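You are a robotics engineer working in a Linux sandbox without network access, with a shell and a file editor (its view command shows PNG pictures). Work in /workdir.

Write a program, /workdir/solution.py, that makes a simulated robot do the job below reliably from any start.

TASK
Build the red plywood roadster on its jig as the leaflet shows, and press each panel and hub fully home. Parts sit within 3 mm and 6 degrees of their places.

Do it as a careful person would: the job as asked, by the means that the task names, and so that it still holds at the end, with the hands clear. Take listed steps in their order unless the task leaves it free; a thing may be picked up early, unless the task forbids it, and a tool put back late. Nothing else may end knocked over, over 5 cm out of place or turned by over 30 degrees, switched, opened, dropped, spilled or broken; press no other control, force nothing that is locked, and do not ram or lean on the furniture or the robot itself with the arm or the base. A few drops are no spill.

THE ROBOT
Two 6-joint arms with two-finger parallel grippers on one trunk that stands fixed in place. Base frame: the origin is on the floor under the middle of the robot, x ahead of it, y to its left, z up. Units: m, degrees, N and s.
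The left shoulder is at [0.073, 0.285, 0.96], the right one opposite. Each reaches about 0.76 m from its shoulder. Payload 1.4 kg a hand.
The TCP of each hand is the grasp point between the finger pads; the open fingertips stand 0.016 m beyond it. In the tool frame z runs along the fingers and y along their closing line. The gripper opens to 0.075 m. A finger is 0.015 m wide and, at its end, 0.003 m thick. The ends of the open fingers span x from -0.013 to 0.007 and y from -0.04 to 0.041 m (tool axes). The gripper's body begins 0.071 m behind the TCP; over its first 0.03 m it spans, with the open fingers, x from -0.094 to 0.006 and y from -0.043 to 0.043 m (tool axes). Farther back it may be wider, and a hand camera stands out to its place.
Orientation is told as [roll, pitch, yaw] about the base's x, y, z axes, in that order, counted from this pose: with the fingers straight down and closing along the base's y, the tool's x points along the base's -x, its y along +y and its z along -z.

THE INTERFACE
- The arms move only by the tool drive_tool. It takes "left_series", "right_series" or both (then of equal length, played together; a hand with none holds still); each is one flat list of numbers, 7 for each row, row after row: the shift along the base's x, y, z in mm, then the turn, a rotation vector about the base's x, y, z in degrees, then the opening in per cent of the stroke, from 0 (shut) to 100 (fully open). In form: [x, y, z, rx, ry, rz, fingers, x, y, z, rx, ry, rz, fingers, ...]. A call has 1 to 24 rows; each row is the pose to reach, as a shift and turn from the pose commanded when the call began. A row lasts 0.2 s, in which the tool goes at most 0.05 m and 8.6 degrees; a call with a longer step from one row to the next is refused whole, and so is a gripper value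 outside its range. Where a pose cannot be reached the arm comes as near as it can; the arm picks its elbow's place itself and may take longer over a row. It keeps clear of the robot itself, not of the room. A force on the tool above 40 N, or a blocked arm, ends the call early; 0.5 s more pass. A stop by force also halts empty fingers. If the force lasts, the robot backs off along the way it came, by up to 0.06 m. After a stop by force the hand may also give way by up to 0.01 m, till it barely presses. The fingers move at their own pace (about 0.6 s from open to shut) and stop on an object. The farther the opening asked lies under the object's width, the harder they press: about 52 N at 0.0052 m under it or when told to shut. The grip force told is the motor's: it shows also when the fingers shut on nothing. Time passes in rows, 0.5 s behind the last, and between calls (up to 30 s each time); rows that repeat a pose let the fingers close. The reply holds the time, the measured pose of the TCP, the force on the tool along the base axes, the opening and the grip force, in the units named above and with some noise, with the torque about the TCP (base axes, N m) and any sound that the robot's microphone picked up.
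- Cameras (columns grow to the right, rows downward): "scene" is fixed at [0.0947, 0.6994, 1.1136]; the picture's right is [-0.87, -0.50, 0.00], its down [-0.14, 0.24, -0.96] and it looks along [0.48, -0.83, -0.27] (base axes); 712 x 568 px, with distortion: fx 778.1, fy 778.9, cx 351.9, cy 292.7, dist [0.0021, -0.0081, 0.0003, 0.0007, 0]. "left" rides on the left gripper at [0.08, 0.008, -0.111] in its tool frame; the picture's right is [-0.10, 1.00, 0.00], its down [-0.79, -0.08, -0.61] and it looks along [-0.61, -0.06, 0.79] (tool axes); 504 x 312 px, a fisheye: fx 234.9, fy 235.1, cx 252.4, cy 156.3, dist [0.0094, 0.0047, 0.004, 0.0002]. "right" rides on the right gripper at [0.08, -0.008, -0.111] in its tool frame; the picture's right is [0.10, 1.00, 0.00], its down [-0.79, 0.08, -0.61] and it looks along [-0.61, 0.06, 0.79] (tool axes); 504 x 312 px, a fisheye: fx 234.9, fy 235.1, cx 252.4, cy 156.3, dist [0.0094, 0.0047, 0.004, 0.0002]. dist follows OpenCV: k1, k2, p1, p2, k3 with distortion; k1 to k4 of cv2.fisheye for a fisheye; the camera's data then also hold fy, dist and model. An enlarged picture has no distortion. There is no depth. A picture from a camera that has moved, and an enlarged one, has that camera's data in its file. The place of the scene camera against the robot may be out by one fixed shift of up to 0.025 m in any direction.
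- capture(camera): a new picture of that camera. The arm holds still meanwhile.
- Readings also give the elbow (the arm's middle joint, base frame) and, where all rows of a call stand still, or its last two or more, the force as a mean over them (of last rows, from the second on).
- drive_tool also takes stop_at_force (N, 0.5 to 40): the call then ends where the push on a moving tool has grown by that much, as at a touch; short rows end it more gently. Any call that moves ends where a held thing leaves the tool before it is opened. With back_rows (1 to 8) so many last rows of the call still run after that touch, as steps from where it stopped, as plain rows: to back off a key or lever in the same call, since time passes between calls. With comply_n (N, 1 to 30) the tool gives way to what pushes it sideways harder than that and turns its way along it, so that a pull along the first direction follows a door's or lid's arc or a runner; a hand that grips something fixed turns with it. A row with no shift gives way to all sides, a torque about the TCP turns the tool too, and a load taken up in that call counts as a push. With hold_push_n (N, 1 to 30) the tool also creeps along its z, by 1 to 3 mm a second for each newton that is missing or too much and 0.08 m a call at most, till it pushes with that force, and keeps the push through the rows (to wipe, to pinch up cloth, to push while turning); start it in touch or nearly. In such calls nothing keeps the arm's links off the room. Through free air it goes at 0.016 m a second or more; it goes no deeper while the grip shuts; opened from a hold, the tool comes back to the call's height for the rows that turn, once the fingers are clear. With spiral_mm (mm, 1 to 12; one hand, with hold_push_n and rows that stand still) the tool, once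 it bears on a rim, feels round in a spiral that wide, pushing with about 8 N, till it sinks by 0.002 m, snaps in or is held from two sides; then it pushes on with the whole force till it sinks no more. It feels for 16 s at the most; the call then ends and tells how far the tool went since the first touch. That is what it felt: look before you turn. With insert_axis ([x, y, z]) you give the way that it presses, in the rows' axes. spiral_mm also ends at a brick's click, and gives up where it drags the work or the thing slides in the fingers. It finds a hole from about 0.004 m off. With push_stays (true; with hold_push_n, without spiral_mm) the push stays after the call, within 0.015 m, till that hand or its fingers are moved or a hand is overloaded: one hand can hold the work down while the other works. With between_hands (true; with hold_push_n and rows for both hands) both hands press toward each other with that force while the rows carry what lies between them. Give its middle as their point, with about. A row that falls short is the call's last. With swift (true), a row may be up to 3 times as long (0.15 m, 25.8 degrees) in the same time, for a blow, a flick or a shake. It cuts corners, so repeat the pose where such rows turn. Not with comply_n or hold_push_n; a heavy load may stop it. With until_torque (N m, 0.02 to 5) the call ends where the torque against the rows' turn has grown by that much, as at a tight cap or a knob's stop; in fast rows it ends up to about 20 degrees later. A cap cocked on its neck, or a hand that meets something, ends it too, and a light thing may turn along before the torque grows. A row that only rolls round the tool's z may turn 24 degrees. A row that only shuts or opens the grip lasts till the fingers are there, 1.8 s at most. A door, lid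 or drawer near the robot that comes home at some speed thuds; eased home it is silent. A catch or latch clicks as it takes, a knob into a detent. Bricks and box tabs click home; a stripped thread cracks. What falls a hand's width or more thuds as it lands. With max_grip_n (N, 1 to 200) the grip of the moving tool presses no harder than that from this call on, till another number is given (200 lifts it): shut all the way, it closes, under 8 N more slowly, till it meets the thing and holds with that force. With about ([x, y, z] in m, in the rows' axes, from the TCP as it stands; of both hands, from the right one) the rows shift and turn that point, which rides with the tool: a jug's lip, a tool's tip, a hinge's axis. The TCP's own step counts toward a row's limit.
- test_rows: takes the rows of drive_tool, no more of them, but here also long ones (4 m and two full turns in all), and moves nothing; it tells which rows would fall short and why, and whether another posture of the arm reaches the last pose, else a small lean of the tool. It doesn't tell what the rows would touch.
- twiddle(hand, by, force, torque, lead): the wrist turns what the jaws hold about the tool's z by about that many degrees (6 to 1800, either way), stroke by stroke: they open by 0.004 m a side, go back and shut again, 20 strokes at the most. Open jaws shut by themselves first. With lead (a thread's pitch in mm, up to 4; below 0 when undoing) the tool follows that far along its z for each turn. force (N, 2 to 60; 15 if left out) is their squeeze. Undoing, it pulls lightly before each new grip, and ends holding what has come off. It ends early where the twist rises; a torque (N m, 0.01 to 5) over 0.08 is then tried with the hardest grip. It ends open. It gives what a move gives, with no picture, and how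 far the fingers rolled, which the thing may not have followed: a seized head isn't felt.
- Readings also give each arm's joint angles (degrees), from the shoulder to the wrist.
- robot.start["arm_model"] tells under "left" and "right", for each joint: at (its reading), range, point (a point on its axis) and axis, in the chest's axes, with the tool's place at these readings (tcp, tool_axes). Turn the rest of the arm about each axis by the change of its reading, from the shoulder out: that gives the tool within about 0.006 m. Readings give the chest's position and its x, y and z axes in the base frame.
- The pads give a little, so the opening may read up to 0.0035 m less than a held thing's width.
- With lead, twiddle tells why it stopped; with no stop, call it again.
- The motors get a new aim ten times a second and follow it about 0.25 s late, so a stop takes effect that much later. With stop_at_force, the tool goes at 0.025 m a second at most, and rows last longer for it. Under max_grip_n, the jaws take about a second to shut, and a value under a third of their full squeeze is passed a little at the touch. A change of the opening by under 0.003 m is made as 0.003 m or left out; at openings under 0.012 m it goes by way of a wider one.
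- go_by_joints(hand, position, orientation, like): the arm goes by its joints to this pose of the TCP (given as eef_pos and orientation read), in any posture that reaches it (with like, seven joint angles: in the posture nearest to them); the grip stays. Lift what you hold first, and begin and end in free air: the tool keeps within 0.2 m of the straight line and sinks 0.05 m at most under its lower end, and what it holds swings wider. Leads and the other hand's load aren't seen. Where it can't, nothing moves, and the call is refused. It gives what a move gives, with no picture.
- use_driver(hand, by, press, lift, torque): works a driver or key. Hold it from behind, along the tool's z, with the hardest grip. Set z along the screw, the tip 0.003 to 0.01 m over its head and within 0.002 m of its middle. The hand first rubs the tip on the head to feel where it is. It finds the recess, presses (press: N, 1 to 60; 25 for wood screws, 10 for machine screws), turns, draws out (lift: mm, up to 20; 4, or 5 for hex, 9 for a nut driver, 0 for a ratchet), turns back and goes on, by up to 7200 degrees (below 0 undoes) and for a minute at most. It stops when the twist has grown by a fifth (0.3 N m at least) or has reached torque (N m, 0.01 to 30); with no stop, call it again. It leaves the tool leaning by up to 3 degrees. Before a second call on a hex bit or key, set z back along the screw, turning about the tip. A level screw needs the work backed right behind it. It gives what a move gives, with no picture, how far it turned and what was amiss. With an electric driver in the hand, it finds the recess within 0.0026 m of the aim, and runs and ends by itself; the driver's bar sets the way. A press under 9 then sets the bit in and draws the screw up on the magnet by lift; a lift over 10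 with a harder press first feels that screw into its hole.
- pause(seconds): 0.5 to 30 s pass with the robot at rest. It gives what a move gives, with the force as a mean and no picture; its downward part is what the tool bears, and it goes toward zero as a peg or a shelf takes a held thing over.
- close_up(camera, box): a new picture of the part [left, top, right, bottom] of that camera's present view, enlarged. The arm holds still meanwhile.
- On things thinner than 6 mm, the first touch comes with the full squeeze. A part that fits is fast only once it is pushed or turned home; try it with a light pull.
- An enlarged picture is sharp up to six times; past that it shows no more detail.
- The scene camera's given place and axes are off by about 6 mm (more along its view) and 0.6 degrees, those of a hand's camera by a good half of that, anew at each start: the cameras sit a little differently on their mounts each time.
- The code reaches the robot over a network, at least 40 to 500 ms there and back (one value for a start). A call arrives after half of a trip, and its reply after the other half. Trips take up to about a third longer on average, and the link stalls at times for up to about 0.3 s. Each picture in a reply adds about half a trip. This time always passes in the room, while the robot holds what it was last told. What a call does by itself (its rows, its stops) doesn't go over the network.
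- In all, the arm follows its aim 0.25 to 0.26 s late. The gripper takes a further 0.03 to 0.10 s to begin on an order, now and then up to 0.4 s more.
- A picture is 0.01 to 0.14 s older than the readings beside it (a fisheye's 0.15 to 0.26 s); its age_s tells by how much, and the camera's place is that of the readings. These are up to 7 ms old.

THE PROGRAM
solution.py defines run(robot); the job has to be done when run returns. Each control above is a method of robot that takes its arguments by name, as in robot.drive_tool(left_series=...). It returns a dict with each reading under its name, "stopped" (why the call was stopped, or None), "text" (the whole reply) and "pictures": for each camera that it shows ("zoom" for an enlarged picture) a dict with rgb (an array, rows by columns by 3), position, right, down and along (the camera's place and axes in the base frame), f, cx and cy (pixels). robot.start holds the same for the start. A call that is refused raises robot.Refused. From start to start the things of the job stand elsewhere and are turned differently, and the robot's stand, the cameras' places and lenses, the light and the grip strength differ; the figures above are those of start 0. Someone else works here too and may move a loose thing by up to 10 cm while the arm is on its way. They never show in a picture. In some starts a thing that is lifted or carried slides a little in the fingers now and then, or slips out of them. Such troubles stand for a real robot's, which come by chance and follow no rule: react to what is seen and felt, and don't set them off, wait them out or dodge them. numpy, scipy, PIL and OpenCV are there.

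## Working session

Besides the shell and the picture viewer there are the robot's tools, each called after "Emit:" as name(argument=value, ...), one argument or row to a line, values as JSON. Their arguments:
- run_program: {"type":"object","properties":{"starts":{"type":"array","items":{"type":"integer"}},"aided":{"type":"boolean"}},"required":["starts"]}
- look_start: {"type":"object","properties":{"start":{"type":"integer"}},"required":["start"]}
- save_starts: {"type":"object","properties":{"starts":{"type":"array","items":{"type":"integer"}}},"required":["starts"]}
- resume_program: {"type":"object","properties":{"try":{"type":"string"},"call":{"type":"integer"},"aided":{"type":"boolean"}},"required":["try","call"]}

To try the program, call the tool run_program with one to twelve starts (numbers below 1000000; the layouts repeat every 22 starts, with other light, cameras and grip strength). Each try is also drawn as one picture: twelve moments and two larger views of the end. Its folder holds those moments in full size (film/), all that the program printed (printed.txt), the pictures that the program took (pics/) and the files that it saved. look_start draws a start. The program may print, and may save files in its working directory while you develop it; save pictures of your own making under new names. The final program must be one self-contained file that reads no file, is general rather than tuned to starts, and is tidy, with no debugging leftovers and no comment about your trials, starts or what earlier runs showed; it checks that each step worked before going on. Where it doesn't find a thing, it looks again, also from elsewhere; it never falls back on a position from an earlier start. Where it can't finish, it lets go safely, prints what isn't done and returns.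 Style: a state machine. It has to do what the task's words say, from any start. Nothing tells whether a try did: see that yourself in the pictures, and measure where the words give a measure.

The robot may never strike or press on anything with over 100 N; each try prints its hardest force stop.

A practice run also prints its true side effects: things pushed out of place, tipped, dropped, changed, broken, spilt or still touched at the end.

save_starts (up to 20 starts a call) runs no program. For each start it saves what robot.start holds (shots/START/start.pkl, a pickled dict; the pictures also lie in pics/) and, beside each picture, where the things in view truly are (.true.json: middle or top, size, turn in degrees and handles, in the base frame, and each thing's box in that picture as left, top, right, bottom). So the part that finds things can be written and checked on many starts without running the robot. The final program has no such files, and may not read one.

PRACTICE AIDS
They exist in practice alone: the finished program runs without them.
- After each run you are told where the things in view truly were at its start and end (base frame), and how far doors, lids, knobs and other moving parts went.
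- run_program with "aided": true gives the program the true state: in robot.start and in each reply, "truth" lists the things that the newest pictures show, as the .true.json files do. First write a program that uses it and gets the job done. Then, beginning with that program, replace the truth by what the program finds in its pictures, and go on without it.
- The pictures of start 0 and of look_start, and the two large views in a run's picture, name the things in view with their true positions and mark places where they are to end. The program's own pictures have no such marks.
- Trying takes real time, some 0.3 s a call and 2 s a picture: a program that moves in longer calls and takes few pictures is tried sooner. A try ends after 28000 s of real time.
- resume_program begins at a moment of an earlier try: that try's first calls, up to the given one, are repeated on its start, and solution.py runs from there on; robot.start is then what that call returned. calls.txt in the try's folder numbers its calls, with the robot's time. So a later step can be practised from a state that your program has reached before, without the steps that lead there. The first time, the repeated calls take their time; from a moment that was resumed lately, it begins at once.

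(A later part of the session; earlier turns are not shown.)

```bash
cd /workdir; cat src/80_cell.py src/45_search.py; cat dev/wrap.py
```

```text
# -------------------------------------------------------------------------------------------------------------- cell

OUTLOOKS = [(390, 340, 1000, 0), (420, 340, 1010, 22), (400, 200, 990, 20), (430, 430, 970, 12), (480, 260, 960, 35)]
GOOD_FIT, ROOM = 0.45, 30.0


def note(*words):
    pass


def widened(points, margin):
    return np.vstack([points + sign * margin * axis for sign in (-1, 1) for axis in (X, Y, Z)])


def verdict(fits):
    """The mean quality of some matches, each counted by its support."""
    weights = np.array([min(fit.support, 300) for fit in fits])
    return weights @ [fit.quality for fit in fits] / (weights.sum() + 2)


class Cell:
    """The robot in its workplace: free travel, and looking at things."""

    def __init__(self, robot):
        self.world = World()
        self.rig = Rig(robot, self.world)
        self.found, self.contents, self.calibrated = {}, dict(POCKETS), []

    def obstacles(self, *exempt):
        """Everything but the arms, what they hold, and some more bodies."""
        riding = [body for arm in self.rig.arms for body in arm.solids]
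        return [body for body in self.world.scene if body not in riding and body not in exempt]

    def travel(self, arm, goal):
        """Takes an arm through free air to some joints, by a bow that keeps it clear, and slowly where it is narrow."""
        if slack(goal) < -3:
            raise Trouble(f"the {arm.name} arm cannot reach that far")
        obstacles = self.obstacles() + self.rig.other(arm).solids
        shares = (1 - np.cos(np.linspace(0, np.pi, int(np.abs(goal - arm.joints).max() / 2.2) + 9)))[:, None] / 2
        homeward = REST - (arm.joints + goal) / 2
        bows = [-lift * np.eye(6)[1] for lift in (0, 4, 8, 14, 22)] + [share * homeward for share in (0.4, 0.7, 1)]
        bows += [np.nan_to_num(arm.joints_for(arm.tool_at(end) @ shift(0, 0, -back)) - end)
                 for end in (goal, arm.joints) for back in (40, 90)]

        def gap(joints):
            return clearance(arm.phantom(joints, arm.width, arm.load), obstacles, ROOM)

        first, last, best = gap(arm.joints), gap(goal), (np.inf,)
        for number in range(80):
            bow = bows[number] if number < len(bows) else best[1] + RANDOM.normal(0, (8, 8, 12, 15, 15, 20))
            ahead = np.clip((shares - 0.12) / 0.76, 0, 1) if bow.any() else shares
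            path = arm.joints + ahead * (goal - arm.joints) + bow * np.minimum(1, 4 * np.minimum(shares, 1 - shares))
            lengths = norm(np.diff([arm.tool_at(joints)[:3, 3] for joints in path], axis=0))
            run = np.r_[0, np.cumsum(lengths)]
            wanted = np.minimum(first + 0.3 * run, last + 0.3 * (run[-1] - run)).clip(0, ROOM) - 3
            lack, gaps = 100.0 * (slack(path).min() < min(slack(goal), slack(arm.joints), 1) - 1), []
            for joints, want in zip(path, wanted):
                if lack < best[0]:
                    gaps.append(gap(joints))
                    lack = max(lack, (want - gaps[-1]) * (1 + 3 * (gaps[-1] < 3)))
            if lack < min(best[0], 25) and not arm.can_aim(arm.leaning(path[1:], np.sign(np.diff(path, axis=0)))):
                lack += 25
            if lack < best[0]:
                best = lack, bow, path, lengths, np.maximum(gaps[1:], 0)
            if best[0] <= 0.1 * max(number - len(bows), 0):
                break
        lack, _, path, lengths, gaps = best
        if lack > 15 and min(np.abs(end - REST).max() for end in (arm.joints, goal)) > 4:
            self.rest(arm)
            return self.travel(arm, goal)
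        if lack >= 25:
            raise Trouble(f"the {arm.name} arm finds no free way")
        note("  travel", arm.name, round(lack, 1), gaps.min().round(1))
        rows = np.r_[0, np.cumsum(np.maximum(lengths / (8 + 1.2 * gaps), np.abs(np.diff(path, axis=0)).max(1) / 5))]
        moments = np.linspace(0, rows[-1], int(rows[-1]) + 3)[1:]
        arm.glide(np.transpose([np.interp(moments, rows, joint) for joint in path.T]))

    def rest(self, arm):
        if np.abs(arm.joints - REST).max() > 4:
            self.travel(arm, REST)

    def recognise(self, views, anchor, bodies=None, least=GOOD_FIT):
        """Matches a body to views, and takes the result over if it is good."""
        fit = self.world.match(views, anchor, bodies)
        fit.quality -= 0.012 * np.clip(fit.surprise - 10, 0, 20)
        fit.good = fit.quality >= least and fit.support >= 12
        if fit.good:
            self.world.accept(fit)
        return fit

    def group(self, body):
        return [body] + [member for member in self.world.carried(body) if member.shape is not None]

    def follow(self, views, body):
        """Matches a body with what it carries to some views; where they speak against it, once more on the guess that
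        it has moved. Tells whether it was seen."""
        before = self.world.state()
        fits = [self.recognise([view], body, self.group(body)) for view in views]
        if verdict(fits) < 0.42 and max(fit.support for fit in fits) >= 25:
            after = self.world.state()
            self.world.restore(before)
            if body.carrier is None:
                self.world.blur(body, (8, 8, 0), (0, 0, 5))
            elif body.carrier.name == "tool":
                self.world.shake(body, body.carrier.pose @ shift(PINCH), (3, 0.1, 3), (1.5, 9, 1.5))
            else:
                self.world.blur(body, 2, 3)
            order = np.argsort([-fit.support for fit in fits])
            anew = [self.recognise([views[k]], body, self.group(body), 0.55) for k in order]
            if verdict(anew) > max(0.55, verdict(fits) + 0.15):
                return True
            self.world.restore(after)
        return verdict(fits) > 0.3 and any(fit.good for fit in fits)

    def calibrate(self, arm):
        """Finds how the camera sits on its mount, from the fingers that it sees."""
        for opening, depth in ((STROKE, -30), (34, -12)):
            arm.grip(opening)
            corners = [(7, side * (opening / 2 + 8), z) for side in (-1, 1) for z in (FINGERTIP + 3, depth)]
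            self.recognise([arm.view(apply(arm.tool.pose, corners))], arm.jaws, arm.hand.fingers, 0.35)
        self.calibrated.append(arm)

    def suppose(self, kind, pose):
        body = self.world.add(Body(kind, SHAPES[kind], pose), (12, 12, 0.5), (0.1, 0.1, 4))
        for name, local in self.contents[kind]:
            self.world.add(Body(name, SHAPES[name], local, body), *(STANDING if "rack" in kind else LYING))
        return body

    def mislay(self, holder):
        """Forgets where a rack or stand is, but not what is in it."""
        self.contents[holder.name] = [(part.name, part.usual) for part in self.world.carried(holder)]
        self.world.remove(self.found.pop(holder.name))

    def compare(self, view, kind, pose):
        """The better match to a view of a thing at a pose or turned half round, and the pose that this gives."""
        trials = []
        for half_turn in (0, 180):
            body = self.suppose(kind, pose @ turn(half_turn * Z))
            fit = self.world.match([view], body, self.group(body))
            trials.append((fit, view.camera.pose @ fit.seen))
            self.world.remove(body)
        fit, seen = max(trials, key=lambda trial: trial[0].quality * min(trial[0].support, 30))
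        return fit, shift(*seen[:2, 3], TABLE_HEIGHT) @ turn(heading(seen[:, 0]) * Z)

    def discover(self, arm, view, kind):
        """Looks for a thing on the table in a wide view, and makes sure of it in an enlarged one."""
        look = LOOKS[kind]
        support = look.support * (len(self.contents[kind]) + 1) / (len(POCKETS[kind]) + 1)
        for spot in places(colour_map(view, self.world.scene, look.height), look.size, look.inside, look.outside, 3):
            fit, pose = self.compare(view, kind, spot)
            if fit.quality > 0.5 and fit.support > 0.7 * support:
                corners = [(u, v, 20) for u, v in np.array(rectangle(-0.6, 0.6, -0.6, 0.6)) * look.size]
                fit, pose = self.compare(arm.view(apply(pose, corners)), kind, pose)
                note("  discover", kind, round(fit.quality, 2), round(fit.support), pose[:2, 3])
                if fit.quality > look.quality and fit.support > 1.3 * support:
                    fit.anchor = self.found[kind] = self.suppose(kind, pose)
                    self.world.accept(fit)
                    return

    def look_out(self, arm, outlook):
        """Takes a wide view of the table from an outlook, and brings what is known up to date with it."""
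        x, y, z, tilt = outlook
        self.travel(arm, arm.joints_for(shift(x, y * arm.side, z) @ turn(-tilt * Y) @ DOWN))
        arm.grip(12)
        view = arm.view()
        for body in self.found.values():
            self.recognise([view], body, self.group(body), 0.55)
        return view

    def missing(self):
        return [kind for kind in LOOKS if kind not in self.found and self.contents[kind]]

    def look_round(self):
        """Finds the jig, the racks and the stands that are missing, from as many outlooks as it takes."""
        for outlook, arm in itertools.product(OUTLOOKS, self.rig.arms[::-1]):
            if self.missing() or arm not in self.calibrated:
                view = self.look_out(arm, outlook)
                for kind in self.missing():
                    if kind == "jig" or "jig" in self.found:
                        self.discover(arm, view, kind)
                if arm not in self.calibrated:
                    self.calibrate(arm)
        for arm in self.rig.arms:
            self.rest(arm)
        for body in self.found.values():
            points = np.vstack([member.probes for member in self.group(body)])
            self.recognise([self.rig.overseer.view(widened(points, 12))], body, self.group(body), 0.55)

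    def confirm(self, part, poses):
        """Tries poses of a part, which lie near each other, against enlarged views, and keeps the best if it fits."""
        points = widened(np.vstack([apply(pose, part.shape.probes) for pose in poses]), 10)
        eyes = sorted(self.rig.arms, key=lambda arm: norm(arm.tool.pose[:3, 3] - points.mean(0))) + [self.rig.overseer]
        views = [eye.view(points) for eye in eyes if eye.lens.shows(eye.lens.project(points.mean(0)), 15)]
        before, trials = self.world.state(), []
        for pose in poses:
            self.world.put(part, self.world.table, pose, 3, 6)
            fits = [self.recognise([view], part) for view in views * 2][len(views):]
            trials.append((verdict(fits), self.world.state()))
            note("  confirm", trials[-1][0], part.pose[:3, 3], part.pose[2, :3])
            self.world.restore(before)
        worth, state = max(trials, key=lambda trial: trial[0])
        self.world.restore(state if worth > 0.5 else before)
        return worth > 0.5

    def seek(self, part, guesses):
        """Looks for a part that has got lost: where it is guessed to be, and then all over the table."""
        self.world.put(part, self.world.table, shift(0, 0, -1000))
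        for outlook in OUTLOOKS:
            views = [self.look_out(arm, outlook) for arm in self.rig.arms] + [self.rig.overseer.view()]
            clues = [Clues(view, self.world.scene) for view in views]
            poses = stray_poses(clues, part.shape, 8)
            groups = []
            for pose in poses:
                middle = apply(pose, part.shape.middle)
                near = [group for group in groups if norm(apply(group[0], part.shape.middle) - middle) < 40]
                near[0].append(pose) if near else groups.append([pose])
            if any(self.confirm(part, group) for group in groups[:2] + [[guess] for guess in guesses]):
                return True
        return False
# ------------------------------------------------------------------------------------------------------------ search

CELL, REGION = 3.0, (270, 840, -620, 620)


def colour_map(view, scene, height):
    """A map of the level at a height over the bare table, seen from above: which surface each cell looks like."""
    xs, ys = np.arange(REGION[0], REGION[1], CELL), np.arange(REGION[2], REGION[3], CELL)
    points = np.stack(np.meshgrid(xs, ys, [height], indexing="ij"), -1)[:, :, 0]
    pixels = view.project(points)
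    origin = view.camera.pose[:3, 3]
    shown = view.shows(pixels)
    shown[shown] = cast(scene, origin, unit(points[shown] - origin))[1] == TABLE
    tone = tones(view.sample(pixels))
    nominal = tones(COLOURS)
    tone -= np.median(tone[shown & (tone[..., 1] < -0.3)], 0) * (1, 0, 0) - nominal[TABLE] * (1, 0, 0)
    kinds = np.array([TABLE, PALE, BEECH, BURNT, RED, BLACK, WHITE])
    nearest = kinds[norm((tone[:, :, None] - nominal[kinds]) * (0.7, 1, 1)).argmin(-1)]
    nearest[tone[..., 1] < -0.35] = TABLE
    cloth = cv2.erode((view.shows(pixels) & (tone[..., 1] < -0.35)).astype(np.uint8), np.ones((3, 3)))
    top = cv2.fillConvexPoly(np.zeros_like(cloth), cv2.convexHull(cv2.findNonZero(cloth)), 1) > 0
    return np.where(shown & top, nearest, NOTHING)


def places(colours, size, inside, outside, count):
    """The likeliest poses on the table of a rectangle, by the worth of each colour inside it and round it."""
    worth = np.zeros((2, len(COLOURS)), np.float32)
    for row, values in zip(worth, (inside, outside)):
        row[list(values)] = list(values.values())
    layers = np.dstack([worth[0][colours], worth[1][colours]])
    side = int(np.hypot(*colours.shape))
    inner = tuple(int(length / CELL) | 1 for length in size[::-1])
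    outer = tuple(length + 8 for length in inner)
    found = []
    for yaw in range(0, 180, 6):
        matrix = cv2.getRotationMatrix2D((colours.shape[1] / 2, colours.shape[0] / 2), -yaw, 1)
        matrix[:, 2] += (side - colours.shape[1]) / 2, (side - colours.shape[0]) / 2
        turned = cv2.warpAffine(layers, matrix, (side, side))
        within, around = cv2.blur(turned, inner), cv2.blur(turned[..., 1], outer)
        share = np.prod(inner) / np.prod(outer)
        score = within[..., 0] + 0.6 * (around - share * within[..., 1]) / (1 - share)
        for _ in range(count):
            _, best, _, spot = cv2.minMaxLoc(score)
            column, row = cv2.invertAffineTransform(matrix) @ (*spot, 1)
            found.append((best, REGION[0] + row * CELL, REGION[2] + column * CELL, yaw))
            cv2.circle(score, spot, min(inner), -9, -1)
    chosen = []
    for score, x, y, yaw in sorted(found, reverse=True):
        if score > 0.3 and all(np.hypot(x - other[0], y - other[1]) > 0.6 * min(size) for other in chosen):
            chosen.append((x, y, yaw))
    return [shift(x, y, TABLE_HEIGHT) @ turn(yaw * Z) for x, y, yaw in chosen[:count]]


class Look:
    """What a thing looks like from above: a rectangle at a height, and the worth of each colour in and round it.
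    A match counts from some support and quality on."""

    def __init__(self, size, height, support, inside, outside, quality=0.58):
        self.size, self.height, self.support, self.quality = size, TABLE_HEIGHT + height, support, quality
        self.inside, self.outside = {TABLE: -1, **inside}, {TABLE: 1, **outside}


LOOKS = {
    "jig": Look((236, 72), FLOOR_HEIGHT, 120, {PALE: 1, WHITE: 0.6, BEECH: 0.3, BURNT: 0.3},
                {PALE: -1, WHITE: -1, BEECH: 0.3, BURNT: 0.3}),
    "wheel rack": Look((112, 220), 16, 150, {BEECH: 1, BURNT: 0.9, PALE: 0.5, BLACK: 0.9}, {BEECH: -0.5}),
    "panel rack": Look((104, 210), 18, 200, {BEECH: 1, BURNT: 0.9, PALE: 0.6, RED: 0.5, BLACK: 0.5}, {BEECH: -0.5}),
    "side rack": Look((70, 260), 18, 150, {RED: 1.6, BEECH: 0.7, BURNT: 0.6, PALE: 0.3},
                      {BEECH: -0.5, RED: -0.5, WHITE: -0.3}),
    "cover stand": Look((89, 56), 20, 45, {RED: 1, WHITE: 1, PALE: 0.5, BURNT: 0.2},
                        {RED: -1, WHITE: -1, BEECH: -0.5}, 0.7),
    "deck stand": Look((80, 56), 20, 45, {RED: 1, BLACK: 0.6, BURNT: 0.4}, {RED: -1, WHITE: -1, BEECH: -0.5}, 0.7),
}


# ================================================================ development wrapper
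import pickle, sys, types, os, time, traceback, json
np.set_printoptions(precision=2, suppress=True, linewidth=200)
_m = types.ModuleType('solmod'); sys.modules['solmod'] = _m
for _k, _v in list(globals().items()):
    if isinstance(_v, type) and _v.__module__ == Body.__module__ and _v.__module__ != 'builtins' or _k in ('Body','Shape'):
        setattr(_m, _k, _v)
_CLS = {k: v for k, v in globals().items() if isinstance(v, type) and getattr(v, '__module__', 0) == Body.__module__ and not k.startswith('_')}
class _Proxy:
    def __init__(s, r, n): s.r, s.n, s.start, s.Refused, s.t = r, n, r.start, r.Refused, 0
    def __getattr__(s, name):
        def f(**k):
            r = getattr(s.r, name)(**k); s.n += 1; s.t = r.get('time', s.t); s.last = r
            extra = [l for l in r['text'].splitlines() if not l.startswith(('time', 'left_', 'right_', 'chest', 'taken')) and 'f, cx and cy' not in l and 'joints allow' not in l and not l.startswith('stops so')]
            if (extra or r['stopped']) and extra != ['every row is in reach']: log('!!', name, r['stopped'], extra)
            return r
        return f
class _P(pickle.Pickler):
    def persistent_id(s, o):
        if isinstance(o, _Proxy): return ('robot',)
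        if isinstance(o, type) and _CLS.get(o.__name__) is o: return ('cls', o.__name__)
        if isinstance(o, np.ndarray) and o.ndim == 3 and o.size > 100000 and not OPT.get('dump'): return ('none',)
        if isinstance(o, Shape):
            for k, v in SHAPES.items():
                if v is o: return ('shape', k)
class _U(pickle.Unpickler):
    def persistent_load(s, p):
        return None if p[0] == 'none' else _R if p[0] == 'robot' else SHAPES[p[1]] if p[0] == 'shape' else _CLS[p[1]]
_LOG = open('log.txt', 'w'); _T0 = time.time(); _DATA = []
def log(*w):
    _LOG.write('[%d %.0fs] ' % (_R.n, time.time() - _T0) + ' '.join(('%.2f' % x) if isinstance(x, float) else str(x) for x in w) + '\n'); _LOG.flush()
def _overlay(view, scene, bodies, im, col):
    o = view.camera.pose[:3, 3]; sc = im.shape[1] / view.size[0]
    pts = np.vstack([apply(b.pose, b.shape.points[::2]) for b in bodies]); px = view.project(pts); k = view.shows(px, 0)
    pts, px = pts[k], px[k]; k = cast(scene, o, unit(pts - o))[0] > norm(pts - o) - .4
    for u, v in px[k]: cv2.circle(im, (int(((u + .5) * sc - .5) * 16), int(((v + .5) * sc - .5) * 16)), 10, col, -1, cv2.LINE_AA, 4)
_vinit = View.__init__
def _vi(s, picture, camera):
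    _vinit(s, picture, camera); s.n = _R.n
View.__init__ = _vi
_rec = Cell.recognise
def _recognise(s, views, anchor, bodies=None, *a, **k):
    before = inverse(views[0].camera.pose) @ anchor.pose; t = time.time()
    if OPT.get('dump'): _P(open('m%04d_%s.pkl' % (_R.n, anchor.name[:5].replace(' ', '')), 'wb')).dump((s.world, views, anchor, bodies))
    fit = _rec(s, views, anchor, bodies, *a, **k)
    d = np.zeros(6); sd = d
    if fit.doubt is not None:
        ab = shift(fit.pivot); d = difference(fit.camera.pose @ fit.seen @ inverse(before) @ inverse(fit.camera.pose) @ ab, ab); sd = np.sqrt(np.diag(fit.doubt))
    log('  see', anchor.name, 'F' if views[0].bend is not None else 'S' if views[0].camera.carrier is None else 'Z', 'q%.2f s%.0f m%.0f' % (fit.quality, fit.support, fit.surprise), '' if fit.good else 'BAD', d.round(1))
    arm = ([a for a in s.rig.arms if a.camera is views[0].camera] + [None])[0]
    if fit.good and arm: _DATA.append((_R.n, arm.name, anchor.name, arm.joints.copy(), arm.linkage.reading.copy(), inverse(arm.linkage.reading) @ arm.tool.pose, fit.seen, arm.camera.local.copy()))
    for v in views:
        if not hasattr(v, 'im'): v.im = cv2.resize(np.clip(v.rgb[:, :, ::-1], 0, 255).astype('u1'), None, fx=1.6 if v.bend is not None else 1, fy=1.6 if v.bend is not None else 1, interpolation=cv2.INTER_CUBIC)
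        _overlay(v, s.world.scene, bodies or [anchor], v.im, (255, 0, 255) if not fit.good else (0, 255, 255) if anchor.carrier is None else (0, 255, 0))
        cv2.imwrite('v%04d.jpg' % v.n, v.im)
    return fit
Cell.recognise = _recognise
_servo = Arm.servo
def _sv(s, goal, tol, body=None, *a, **k):
    n = _R.n; e0 = difference(goal, (body or s.tool).pose); r = _servo(s, goal, tol, body, *a, **k)
    log('  servo', s.name[0], e0.round(1), '->', difference(goal, (body or s.tool).pose).round(1), 'n', _R.n - n); return r
Arm.servo = _sv
_send = Arm.send
def _sd(s, aims, **k):
    q0 = s.joints; _send(s, aims, **k); _DATA.append((_R.n, s.name, 'send', q0, np.array(aims), s.joints, s.force))
Arm.send = _sd
def note(*w): log(*w)
_print = print
def print(*w):
    if w and str(w[0]).startswith('Setback'): log('TROUBLE', *w); isinstance(sys.exc_info()[1], Trouble) or log(traceback.format_exc())
    _print(' '.join(map(str, w))[:110])
def save(s): _P(open('ck%04d.pkl' % _R.n, 'wb')).dump((_R.n, s)); log('STATE', s.state, s.place.name if getattr(s, 'place', None) else '', 't=%.0f' % _R.t)
_run = run
def run(robot):
    global _R
    _R = _Proxy(robot, 0); job = None
    try:
        if OPT.get('ck'):
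            n, job = _U(open(OPT['ck'], 'rb')).load(); _R.n = n
            for a in job.rig.arms: a.lens.camera = a.camera; vars(a).setdefault('handicap', 0)
            vars(job).setdefault('shoved', [])
            for p, q in zip(job.places, leaflet()): vars(p).update(vars(q))
            for k, v in OPT.get('set', {}).items(): setattr(job, k, v)
        else: job = Job(_R)
        step = Job.step
        def st(s):
            save(s)
            if OPT.get('until') and eval(OPT['until']): raise SystemExit
            step(s)
        Job.step = st
        if 'experiment' in globals(): experiment(job)
        else: job.run()
    except SystemExit: pass
    except Exception: log(traceback.format_exc()); print(traceback.format_exc().splitlines()[-1][:200])
    if job: _P(open('ck%04d_end.pkl' % _R.n, 'wb')).dump((_R.n, job))
    pickle.dump(_DATA, open('data.pkl', 'wb')); log('END'); print('calls', _R.n, 'real %.0f' % (time.time() - _T0), 'sim', _R.t)
```

```bash
cd /workdir; cat src/90_job.py
```

```text
# --------------------------------------------------------------------------------------------------------------- job

HOVER, LIFT, SHOVE, PATIENCE = 4.0, 45.0, 18.0, 7
PUSHES = (14, 20, 26, 32, 39, 46)
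LEVEL_TOLERANCE = spread((0.5, 1.5, 0.7), (2.5, 1.0, 2.5))


class Job(Cell):
    """The state machine. Each state is a method that returns the name of the next one."""

    def __init__(self, robot):
        super().__init__(robot)
        self.state, self.places, self.built = "survey", leaflet(), {}
        self.car = self.stubs = self.place = self.part = self.route = self.home = None
        self.setbacks, self.shuffles, self.pressers, self.shoved = 0, 0, [], []

    def run(self):
        while self.state:
            self.step()

    def step(self):
        try:
            self.state = getattr(self, self.state)()
        except (Trouble, ValueError, cv2.error) as trouble:
            print(f"Setback in {self.state}: {trouble}")
            self.setbacks += 1
            if self.route:
                self.arm.handicap += 2
            endings = {"give_up": "finish", "finish": "report"}
            self.state = endings.get(self.state, "recover" if self.setbacks <= PATIENCE else "give_up")

    # What is known of the part in hand

    @property
    def arm(self):
        return self.route[0].arm

    @property
    def way(self):
        return self.car.pose[:3, :3] @ self.place.way

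    def seat(self, height):
        """The part's pose at a height before its home."""
        return self.car.pose @ shift(-self.place.way * height) @ self.home

    def misfit(self):
        """How the part lies against its home, in the car's axes."""
        return difference(inverse(self.car.pose) @ self.part.pose, self.home)

    def height(self):
        return -self.misfit()[:3] @ self.place.way

    def choose_home(self, pose):
        self.home = min(self.place.poses, key=lambda home: norm(difference(self.car.pose @ home, pose)))

    def engaged(self):
        """Whether the part has found its slots or its stub."""
        misfit = self.misfit()
        return (self.height() < self.place.entry - (3 if self.place.level else 1.5)
                and norm(square_to(self.place.way, misfit[:3])) < 4 and norm(misfit[3:]) < 20)

    def in_the_way(self):
        """The rack or stand that leaves no room to bring a wheel to its stub, if it may be pushed any farther."""
        ghosts = [Body("ghost", SHAPES[self.place.kind], self.car.pose @ shift(offset) @ self.place.poses[0])
                  for offset in (0 * Z, -self.place.way * (self.place.entry + HOVER + 2))]
        return next((holder for holder in self.found.values() if self.place.kind == "wheel" and holder.name != "jig"
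                     and self.shoved.count(holder) < 2 and clearance(ghosts, [holder]) < 5), None)

    def stages(self):
        """Offsets from home: where the part is let go, where it is lined up, and where it arrives over the car."""
        before = -self.way * (self.place.entry + HOVER)
        return [-self.way * self.place.loose, before, before + (60 * Z - 6 * self.way if self.place.level else 35 * Z)]

    def source(self, pose, way=-Z, push=None):
        return Site([pose], [0 * way, -20 * way, -LIFT * way], self.obstacles(self.part), push=push)

    def target(self, spare=0):
        """The part's place on the car, with so many mm of reach to spare."""
        stages = self.stages() + [self.stages()[-1] + spare * X] * (spare > 0)
        return Site(self.car.pose @ np.array(self.place.poses), stages, self.obstacles(self.part), 3,
                    None if self.place.kind == "wheel" else self.way, 30 if self.place.level else 3)

    # Looking

    def watch(self, arm, bodies, points, wide=False):
        """Looks at some bodies from a hand and from aside. Tells whether the last of them was seen."""
        views = [arm.view()] if wide else []
        views += [self.rig.overseer.view(points), arm.view(points)]
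        return [self.follow(views, body) for body in bodies][-1]

    def unsettle(self, amount):
        """Allows for the part having slid in the fingers, by about so many mm."""
        self.world.shake(self.part, self.part.carrier.pose @ shift(PINCH), (amount, 0.1, amount),
                         amount * np.array([0.7, 2.3, 0.7]))

    def observe(self, wide=False):
        """Looks at the part and the car."""
        arm, part = self.arm, self.part
        self.world.blur(arm.play, 0.8, 0.3)
        self.world.blur(self.car, 0.1, (0.15, 0.15, 0.6 if self.place.level else 0.15))
        if part.carrier is arm.tool:
            self.unsettle(1 if wide else 0.3)
        return self.watch(arm, [self.car, part], np.vstack([part.probes, apply(self.seat(0), part.shape.probes)]), wide)

    # Handling

    def take(self, hold, way, landmarks, pose):
        """Brings the open fingers along a way to the part, whose pose a function tells, and shuts them on it."""
        part, arm, grasp = self.part, hold.arm, hold.grasp
        way = square_to((pose() @ grasp.approach)[:3, 1], way)

        def goal(back):
            return shift(-way * back) @ pose() @ grasp.approach

        arm.grip(grasp.opening)
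        self.travel(arm, arm.joints_for(goal(LIFT)))
        if not self.watch(arm, [*landmarks, part], part.probes, True):
            raise Trouble(f"the {part.name} is not where it was")
        arm.way_out = [-20 * way, (20 - LIFT) * way]
        arm.move(goal(20))
        arm.servo(goal(20), spread((4, max(grasp.opening - grasp.width, 6) / 4, 4), (2, 3, 2), arm.tool.pose))
        arm.move(goal(3), speed=30)
        self.watch(arm, [*landmarks, part], widened(apply(goal(0), [PINCH]), 32))
        arm.servo(goal(0), spread((1.3, 1.0, 1.1), (1.5, 2, 1.5), arm.tool.pose))
        arm.grip(0)
        note("== width", arm.width, grasp.width, difference(arm.tool.pose, goal(0)))
        if abs(arm.width + 0.8 - grasp.width) > 3:
            raise Trouble(f"the fingers missed the {part.name}")
        local = inverse(arm.tool.pose) @ part.pose @ grasp.approach @ inverse(grasp.pose)
        local = twist(np.r_[0, 0, 0, np.degrees(np.cross(local[:3, :3] @ grasp.pose[:3, 1], Y))], PINCH) @ local
        local = shift(0, -apply(local, grasp.pose[:3, 3])[1], 0) @ local
        self.world.put(part, arm.tool, arm.tool.pose @ local)
        self.unsettle(1)

    def release(self, arm):
        """Opens the fingers no wider than there is room for, and takes them away."""
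        grasp = next((hold.grasp for hold in self.route or [] if hold.arm is arm), None)
        if grasp and arm.way_out:
            arm.grip(max(arm.opening, min(grasp.width + 6, grasp.opening)))
        arm.leave()

    def line_up(self):
        """Brings the part just before its first gate."""
        place = self.place
        tolerance = spread((0.8, 1.2, 0.8) if place.level else (1, 1, 3), (1.2, 0.9, 0.7 + place.level))
        for _ in range(3):
            if not self.observe():
                raise Trouble(f"the {place.name} is out of sight")
            if self.arm.servo(self.seat(place.entry + HOVER - place.level), tolerance, self.part, 5) == 0:
                break

    def bear(self, poses, force):
        """Takes the part through some poses under a light push."""
        aims = self.arm.bearing(poses, force, self.part, LEVEL_TOLERANCE if self.place.level else None)
        self.arm.send(aims[1:] + aims[-1:] * 2)

    def advance(self, height, force):
        self.bear(line(self.part.pose, self.seat(height), 15), force * self.way)

    def sweep(self, reach, drag, force):
        """Slides the part over its seat and on by a reach, under a push and against a drag. Tells how short it fell."""
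        reach, middle = self.car.pose[:3, :3] @ reach, self.seat(self.height())
        end = shift(reach) @ middle
        poses = line(self.part.pose, middle, 8) if norm(difference(middle, self.part.pose)) > 1 else []
        self.bear([self.part.pose] + poses + line(middle, end, 5), force * self.way + drag * unit(reach))
        return (end - self.part.pose)[:3, 3] @ unit(reach)

    def pass_gate(self, gate, axis):
        level = self.place.level
        if self.height() > gate + 10:
            self.arm.move(self.seat(gate + 4), self.part, 30)
        self.advance(min(self.height(), gate) - 4, 0.01)
        drag = 0.5
        for attempt in range(9):
            if not self.observe() and level:
                raise Trouble(f"the {self.place.name} is out of sight")
            note("  gate", gate, self.misfit().round(1), self.arm.force)
            if self.height() < gate - 2:
                return
            if level and (abs(self.misfit()[2]) > 1.4 or attempt == 5):
                self.arm.move(self.seat(gate + HOVER - 1), self.part, 30)
                self.line_up()
                self.advance(gate - 4, 0.01)
                drag = 0.5
                continue
            if level and self.height() < gate - (0.6, 0, 2)[attempt % 3]:
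                lift = -np.sign(self.misfit()[2]) * (-1) ** (attempt in (3, 7))
                self.arm.send(self.arm.bearing([self.arm.tool.pose] * 4, 5 * self.way + (2 + attempt % 3) * lift * Z))
                self.arm.relax()
                note("  chamfer", lift, self.misfit().round(1), self.arm.force)
                continue
            sense = -np.sign(self.misfit()[:3] @ axis)
            short = self.sweep(sense * (1.0 + 0.3 * attempt) * axis, drag, 2 - 0.5 * level)
            note("  swept", sense, drag, self.misfit().round(1), self.arm.force)
            self.advance(self.height() - 2, 2.5 - 0.5 * level)
            drag = np.clip(drag + 0.2 * short, 0, 3)
        raise Trouble(f"the {self.place.name} does not go in")

    def put_down(self, arm):
        """Lays what an arm holds on a free spot of the table, as flat as the grasp allows."""
        part, obstacles = arm.load[0], self.obstacles()[1:]
        normal = (part.local @ part.shape.slabs[0].pose)[:3, 2]
        leans = [turn(angle * axis) @ DOWN for angle in (0, 25, -25, 45, -45) for axis in (X, Y)]
        leans.sort(key=lambda lean: -abs(lean[2, :3] @ normal))
        for lean, x, y in itertools.product(leans, (340, 400, 460, 520), (300, 400, 200, 480, 100)):
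            tool = shift(x, y * arm.side, 0) @ turn(heading((x - SHOULDER[0], arm.side * (y - SHOULDER[1]))) * Z) @ lean
            bodies = arm.ghost.at(tool, arm.width + 8) + [Body(part.name, part.shape, part.local, arm.ghost.tool)]
            lowest = [body.probes[:, 2].min() for body in bodies]
            tool[2, 3] = TABLE_HEIGHT + 1.5 - min(lowest)
            arm.ghost.at(tool, arm.width)
            if (lowest[-1] < min(lowest) + 6 and clearance(bodies, obstacles, 25) >= 25
                    and slack(arm.joints_for(np.array([tool, shift(LIFT * Z) @ tool]))).min() > 5):
                self.travel(arm, arm.joints_for(shift(LIFT * Z) @ tool))
                arm.move(tool, speed=30)
                self.world.put(part, self.world.table, part.pose, 5, 10)
                arm.grip(arm.width + 8)
                arm.withdraw(-LIFT * tool[:3, 2], 30)
                return
        raise Trouble(f"there is no room to put the {part.name} down")

    # The states

    def survey(self):
        self.look_round()
        if self.missing():
            raise Trouble("not found: " + ", ".join(self.missing()))
        if self.car is None:
            self.car, = self.world.carried(self.found["jig"])
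            self.stubs = self.world.add(Body("stubs", None, carrier=self.car))
        return "choose"

    def choose(self):
        """Chooses the next place, the part for it and the way to bring it there. A stray part comes first."""
        place = next((place for place in self.places if place not in self.built), None)
        if place is None:
            return "finish"
        if place is not self.place:
            self.place, self.setbacks, self.shuffles = place, 0, 0
            for arm in self.rig.arms:
                arm.handicap = 0
        if self.in_the_way():
            return "make_room"
        stock = self.world.carried(self.world.table) or [
            part for holder in self.found.values() for part in self.world.carried(holder) if part.name == place.kind]
        options, spare = [], (10 if self.shuffles else 25) * (place.kind == "hub")
        for self.part in stock:
            route = best_route(self.rig, self.part, self.source(self.part.pose), self.target(spare))
            options.append((route_cost(route), self.part, route))
        cost, self.part, self.route = min(options, key=lambda option: option[0])
        if self.route is None:
            raise Trouble(f"the {place.name} is out of reach")
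        note("==", place.name, round(cost, 1), [hold.arm.name for hold in self.route])
        self.rig.snapped, self.pressers, grasp = False, [], self.route[0].grasp
        return "spin" if place.kind == "hub" and grasp.approach is not grasp.pose else "pick"

    def make_room(self):
        """Pushes a rack or stand a little away from the car, with the shut fingers."""
        holder, self.part, self.route = self.in_the_way(), None, None
        self.shoved.append(holder)
        choices = list(shoves(holder, -self.way, apply(self.car.pose, self.place.poses[0][:3, 3])))
        site = Site([holder.pose], [0 * Z, 20 * Z, LIFT * Z], self.obstacles(), 0)
        holds = [hold for arm in self.rig.arms for hold in site.holds(arm, choices, 1)]
        if not holds:
            raise Trouble(f"the {holder.name} is in the way and out of reach")
        hold = min(holds, key=lambda hold: hold.cost)
        arm, tool = hold.arm, hold.grasp.pose
        note("== shove", holder.name, arm.name, hold.cost)
        self.rest(self.rig.other(arm))
        arm.grip(0)
        self.travel(arm, arm.joints_for(shift(LIFT * Z) @ holder.pose @ tool))
        self.watch(arm, [self.car, holder], widened(apply(holder.pose @ tool, [PINCH]), 60), True)
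        arm.way_out = [LIFT * Z]
        for height in (20, 0):
            goal = shift(height * Z) @ holder.pose @ tool
            arm.move(goal, speed=30)
            arm.servo(goal, spread(2.5, 4), tries=3)
        arm.move(shift(-(SHOVE + 7) * self.way) @ goal, speed=20)
        arm.withdraw(4 * self.way, 20)
        arm.leave()
        before = holder.pose
        holder.pose = shift(-SHOVE * self.way) @ holder.pose
        self.world.blur(holder, (6, 6, 0), (0, 0, 6))
        self.watch(arm, [self.car, holder], holder.probes, True)
        note("== shoved", difference(holder.pose, before))
        return "choose"

    def shuffle(self):
        """Counts the moves that only serve to get another grasp, lest they go on for ever."""
        self.shuffles += 1
        if self.shuffles % 6 == 0:
            raise Trouble(f"no grasp on the {self.part.name} will do")

    def spin(self):
        """Turns a hub in its pocket, so that the arm will reach the car with a grasp across its level diameter."""
        self.shuffle()
        part, rack, grasp = self.part, self.part.carrier, self.route[0].grasp
        spun = part.local @ grasp.approach @ inverse(grasp.pose)
        start, end = self.source(part.pose), self.source(rack.pose @ spun)
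        holds = [hold for arm in self.rig.arms for hold in end.holds(arm, PASSING["hub"], 1, start)]
        if not holds:
            raise Trouble("the hub is out of reach")
        self.route = [min(holds, key=lambda hold: hold.cost)]
        arm = self.arm
        self.rest(self.rig.other(arm))
        self.take(self.route[0], -Z, [rack], lambda: part.pose)
        arm.move(rack.pose @ spun, part, 45)
        self.world.put(part, rack, rack.pose @ spun, 0.7, (1, 5, 1))
        self.release(arm)
        self.watch(arm, [rack, part], part.probes)
        note("spun", difference(spun, part.usual), difference(part.local, spun))
        part.usual = part.local
        return "choose"

    def pick(self):
        holder = self.part.carrier
        self.rest(self.rig.other(self.arm))
        self.arm.synchronise()
        self.take(self.route[0], -Z, [holder] if holder in self.found.values() else [], lambda: self.part.pose)
        if holder in self.found.values():
            self.world.blur(holder, (5, 5, 0), (0, 0, 2))
        if self.part.name == "hub":
            self.world.blur(self.part, 0.5, (1, 6, 1))
        self.arm.way_out = [20 * Z, (LIFT - 20) * Z]
        self.arm.leave()
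        return "carry"

    def carry(self):
        """Sees how the part has come to lie in the fingers, and plans the rest of its way from that."""
        arm, part, planned = self.arm, self.part, self.route[0].grasp
        if not self.watch(arm, [part], part.probes):
            raise Trouble(f"the {part.name} is out of sight")
        grasp = Grasp(inverse(part.local), planned.width, (planned.opening - planned.width) / 2, 0, fit=planned.fit)
        note("held off plan by", difference(grasp.pose, planned.pose))
        target = self.target()
        route = best_route(self.rig, part, None, target, Hold(arm, grasp, None, 0))
        slip = difference(grasp.pose @ shift(PINCH), planned.pose @ shift(PINCH))
        in_reach = len(self.route) > 2 or np.isfinite(target.costs(arm, [grasp]).min())
        if norm(slip[:3]) < 2.5 and norm(slip[3:]) < 8 and in_reach:
            route = min(route, self.route, key=lambda way: route_cost(way) + 2 * (way is self.route))
        if route is None:
            raise Trouble(f"the {part.name} cannot be brought to its place as it is held")
        note([hold.arm.name for hold in route], route_cost(route))
        self.route = route
        return "offer" if len(route) == 2 else "hand_over"

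    def hand_over(self):
        self.shuffle()
        given, taken = self.route[:2]
        giver, part = given.arm, self.part
        self.rest(taken.arm)
        self.travel(giver, giver.joints_for(taken.pose, part))
        self.unsettle(1)
        self.watch(giver, [part], part.probes)
        self.take(taken, (part.pose @ taken.grasp.pose)[:3, 2], [], lambda: part.pose)
        self.route, taken.arm.way_out = self.route[1:], []
        giver.way_out = [-BACK_OFF * giver.tool.pose[:3, 2]]
        giver.grip(given.grasp.opening)
        giver.leave()
        self.rest(giver)
        return "carry"

    def offer(self):
        arm, place, part = self.arm, self.place, self.part
        self.choose_home(self.route[-1].pose)
        self.rest(self.rig.other(arm))
        self.travel(arm, arm.joints_for(shift(self.stages()[-1]) @ self.seat(0), part))
        self.observe(True)
        arm.way_out = [LIFT * Z]
        arm.move(self.seat(place.entry + HOVER + 1), part)
        self.line_up()
        return "insert"

    def insert(self):
        arm, place = self.arm, self.place
        arm.way_out = [-self.way * (place.entry + HOVER), LIFT * Z]
        for gate, axis in place.gates:
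            if self.height() > gate - 2:
                self.pass_gate(gate, axis)
        if place.level and self.height() > 2:
            arm.move(self.seat(2), self.part, 20)
        self.advance(self.height() - 3 if place.level else 0, 1.5 if place.kind == "wheel" else 2.5)
        self.observe()
        note("  gate end", self.misfit().round(1), arm.force)
        central = abs(apply(self.route[0].grasp.pose, PINCH)[0]) < 45
        return "press" if central and place.kind != "wheel" else "let_go"

    def press(self):
        """Pushes harder and harder, till the part snaps home."""
        arm, push = self.arm, self.car.pose[:3, :3] @ self.place.push
        self.pressers.append(arm)
        for force in PUSHES[:len(self.pressers) + 3]:
            light, hard = (arm.bearing([arm.tool.pose], amount * push)[0] for amount in (2, force))
            if self.rig.snapped or not arm.can_aim([hard]):
                break
            try:
                arm.send([*np.linspace(light, hard, 4), hard, hard, hard, *np.linspace(hard, light, 4)[1:], light])
            except Trouble:
                if arm.empty:
                    break
            note("== push", force, self.rig.snapped, self.misfit().round(1), arm.width)
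        self.world.loosen(self.car, *CAR_PLAY, 0.5)
        return "square_up" if self.rig.snapped and self.place is self.places[-1] else "let_go"

    def square_up(self):
        """Sets the car straight again in the play of its jig, by the last hub."""
        car, part = self.car, self.part
        self.arm.relax()
        for _ in range(4):
            self.observe()
            askew = difference(car.usual, car.local)
            note("askew", askew)
            if abs(askew[5]) < 0.6:
                break
            middle = car.carrier.pose @ car.usual
            self.bear(line(part.pose, moved(part.pose, difference(middle @ self.home, self.seat(0))), 6),
                      0.7 * np.sign(askew[5]) * np.cross(Z, unit(self.home[:3, 3])))
            self.arm.relax()
            self.world.loosen(car, *CAR_PLAY, 0.5)
        return "let_go"

    def let_go(self):
        arm, part, place = self.arm, self.part, self.place
        if not arm.empty:
            arm.relax()
            if not (self.observe() and self.engaged() or self.rig.snapped):
                raise Trouble(f"the {place.name} is not in its place")
        if place.kind != "hub":
            arm.way_out = [LIFT * Z]
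        self.world.put(part, self.stubs if place.level else self.car,
                       self.seat(0 if self.rig.snapped else max(self.height(), 1)), 0.1, 0.1)
        self.release(arm)
        return "check"

    def check(self):
        """Sees whether the part is home, has to be pressed again or has got lost."""
        part, place = self.part, self.place
        self.world.loosen(self.car, *CAR_PLAY, 0.85)
        if not self.rig.snapped:
            self.world.blur(part, (1, 2, 1) if place.level else 1.5, 5 if place.level else 2)
        seen = self.observe(True)
        note("== final", place.name, seen, self.rig.snapped, self.misfit().round(1))
        if not self.rig.snapped and not (seen and self.engaged()):
            return "search"
        if self.rig.snapped or place.kind == "wheel" and self.height() < 3:
            self.built[place], part.pose = part, self.seat(0)
            return "choose"
        if len(self.pressers) > 4:
            print(f"The {place.name} does not snap home.")
            return "give_up"
        return "regrasp"

    def regrasp(self):
        """Takes a part that is in its place but not home anew, with a grasp that is chosen for pushing."""
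        place, hub = self.place, self.place.kind == "hub"
        site = self.source(self.seat(self.height()), self.way if hub else -Z, None if place.kind == "wheel" else self.way)
        choices = GRASPS[place.kind] + PRESSING.get(place.kind, [])
        holds = [hold for arm in self.rig.arms for hold in site.holds(arm, choices, 1)]
        if not holds:
            raise Trouble(f"the {place.name} is out of reach")
        self.route = [min(holds, key=lambda hold: hold.cost + 2 * self.pressers.count(hold.arm))]
        note("== again", self.arm.name, self.route[0].cost)
        self.rest(self.rig.other(self.arm))
        self.take(self.route[0], self.way if hub else -Z, [self.car], lambda: self.seat(self.height()))
        self.observe()
        return "insert"

    def recover(self):
        """Gets the hands clear after a setback, and goes on from where the part is now."""
        part, lost = self.part, False
        for arm in self.rig.arms:
            if arm.load and (arm.empty or self.rig.snapped):
                lost = not self.rig.snapped
                self.world.put(part, self.world.table if lost else self.stubs if self.place.level else self.car,
                               part.pose if lost else self.seat(0))
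        for arm in sorted(self.rig.arms, key=lambda arm: len(arm.load)):
            arm.leave() if arm.load else self.release(arm)
        if self.car is None or part is None or self.missing():
            return "survey"
        if part.carrier.name == "tool":
            if self.setbacks not in (3, 6):
                self.unsettle(2)
                return "carry"
            self.put_down(self.arm)
        if part.carrier in (self.car, self.stubs):
            return "check"
        if "rack" in part.carrier.name and self.setbacks % 2:
            self.mislay(part.carrier)
            self.part = None
            return "survey"
        return "search"

    def search(self):
        """Finds a part that has slipped, fallen or been moved."""
        part, guesses = self.part, [self.part.pose]
        for arm in self.rig.arms:
            arm.grip(0)
            if not arm.empty and self.route and arm is self.arm:
                self.world.put(part, arm.tool, arm.tool.pose @ inverse(self.route[0].grasp.pose))
                self.unsettle(3)
                return "carry"
        if self.home is not None and norm(self.misfit()[:3]) < self.place.entry + 15:
            guesses.append(self.seat(1.5))
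        if not self.seek(part, guesses):
            raise Trouble(f"the {part.name} is nowhere to be seen")
        self.choose_home(part.pose)
        if self.engaged():
            self.world.put(part, self.stubs if self.place.level else self.car, part.pose, 1, 2)
            return "regrasp"
        return "choose"

    def give_up(self):
        for arm in self.rig.arms:
            arm.leave()
            if arm.load and not arm.empty:
                self.put_down(arm)
        return "finish"

    def finish(self):
        for arm in self.rig.arms:
            self.rest(arm)
        return "report"

    def report(self):
        undone = [place.name for place in self.places if place not in self.built]
        print("Not done: " + ", ".join(undone) if undone else "The roadster is built.")


def run(robot):
    Job(robot).run()
```

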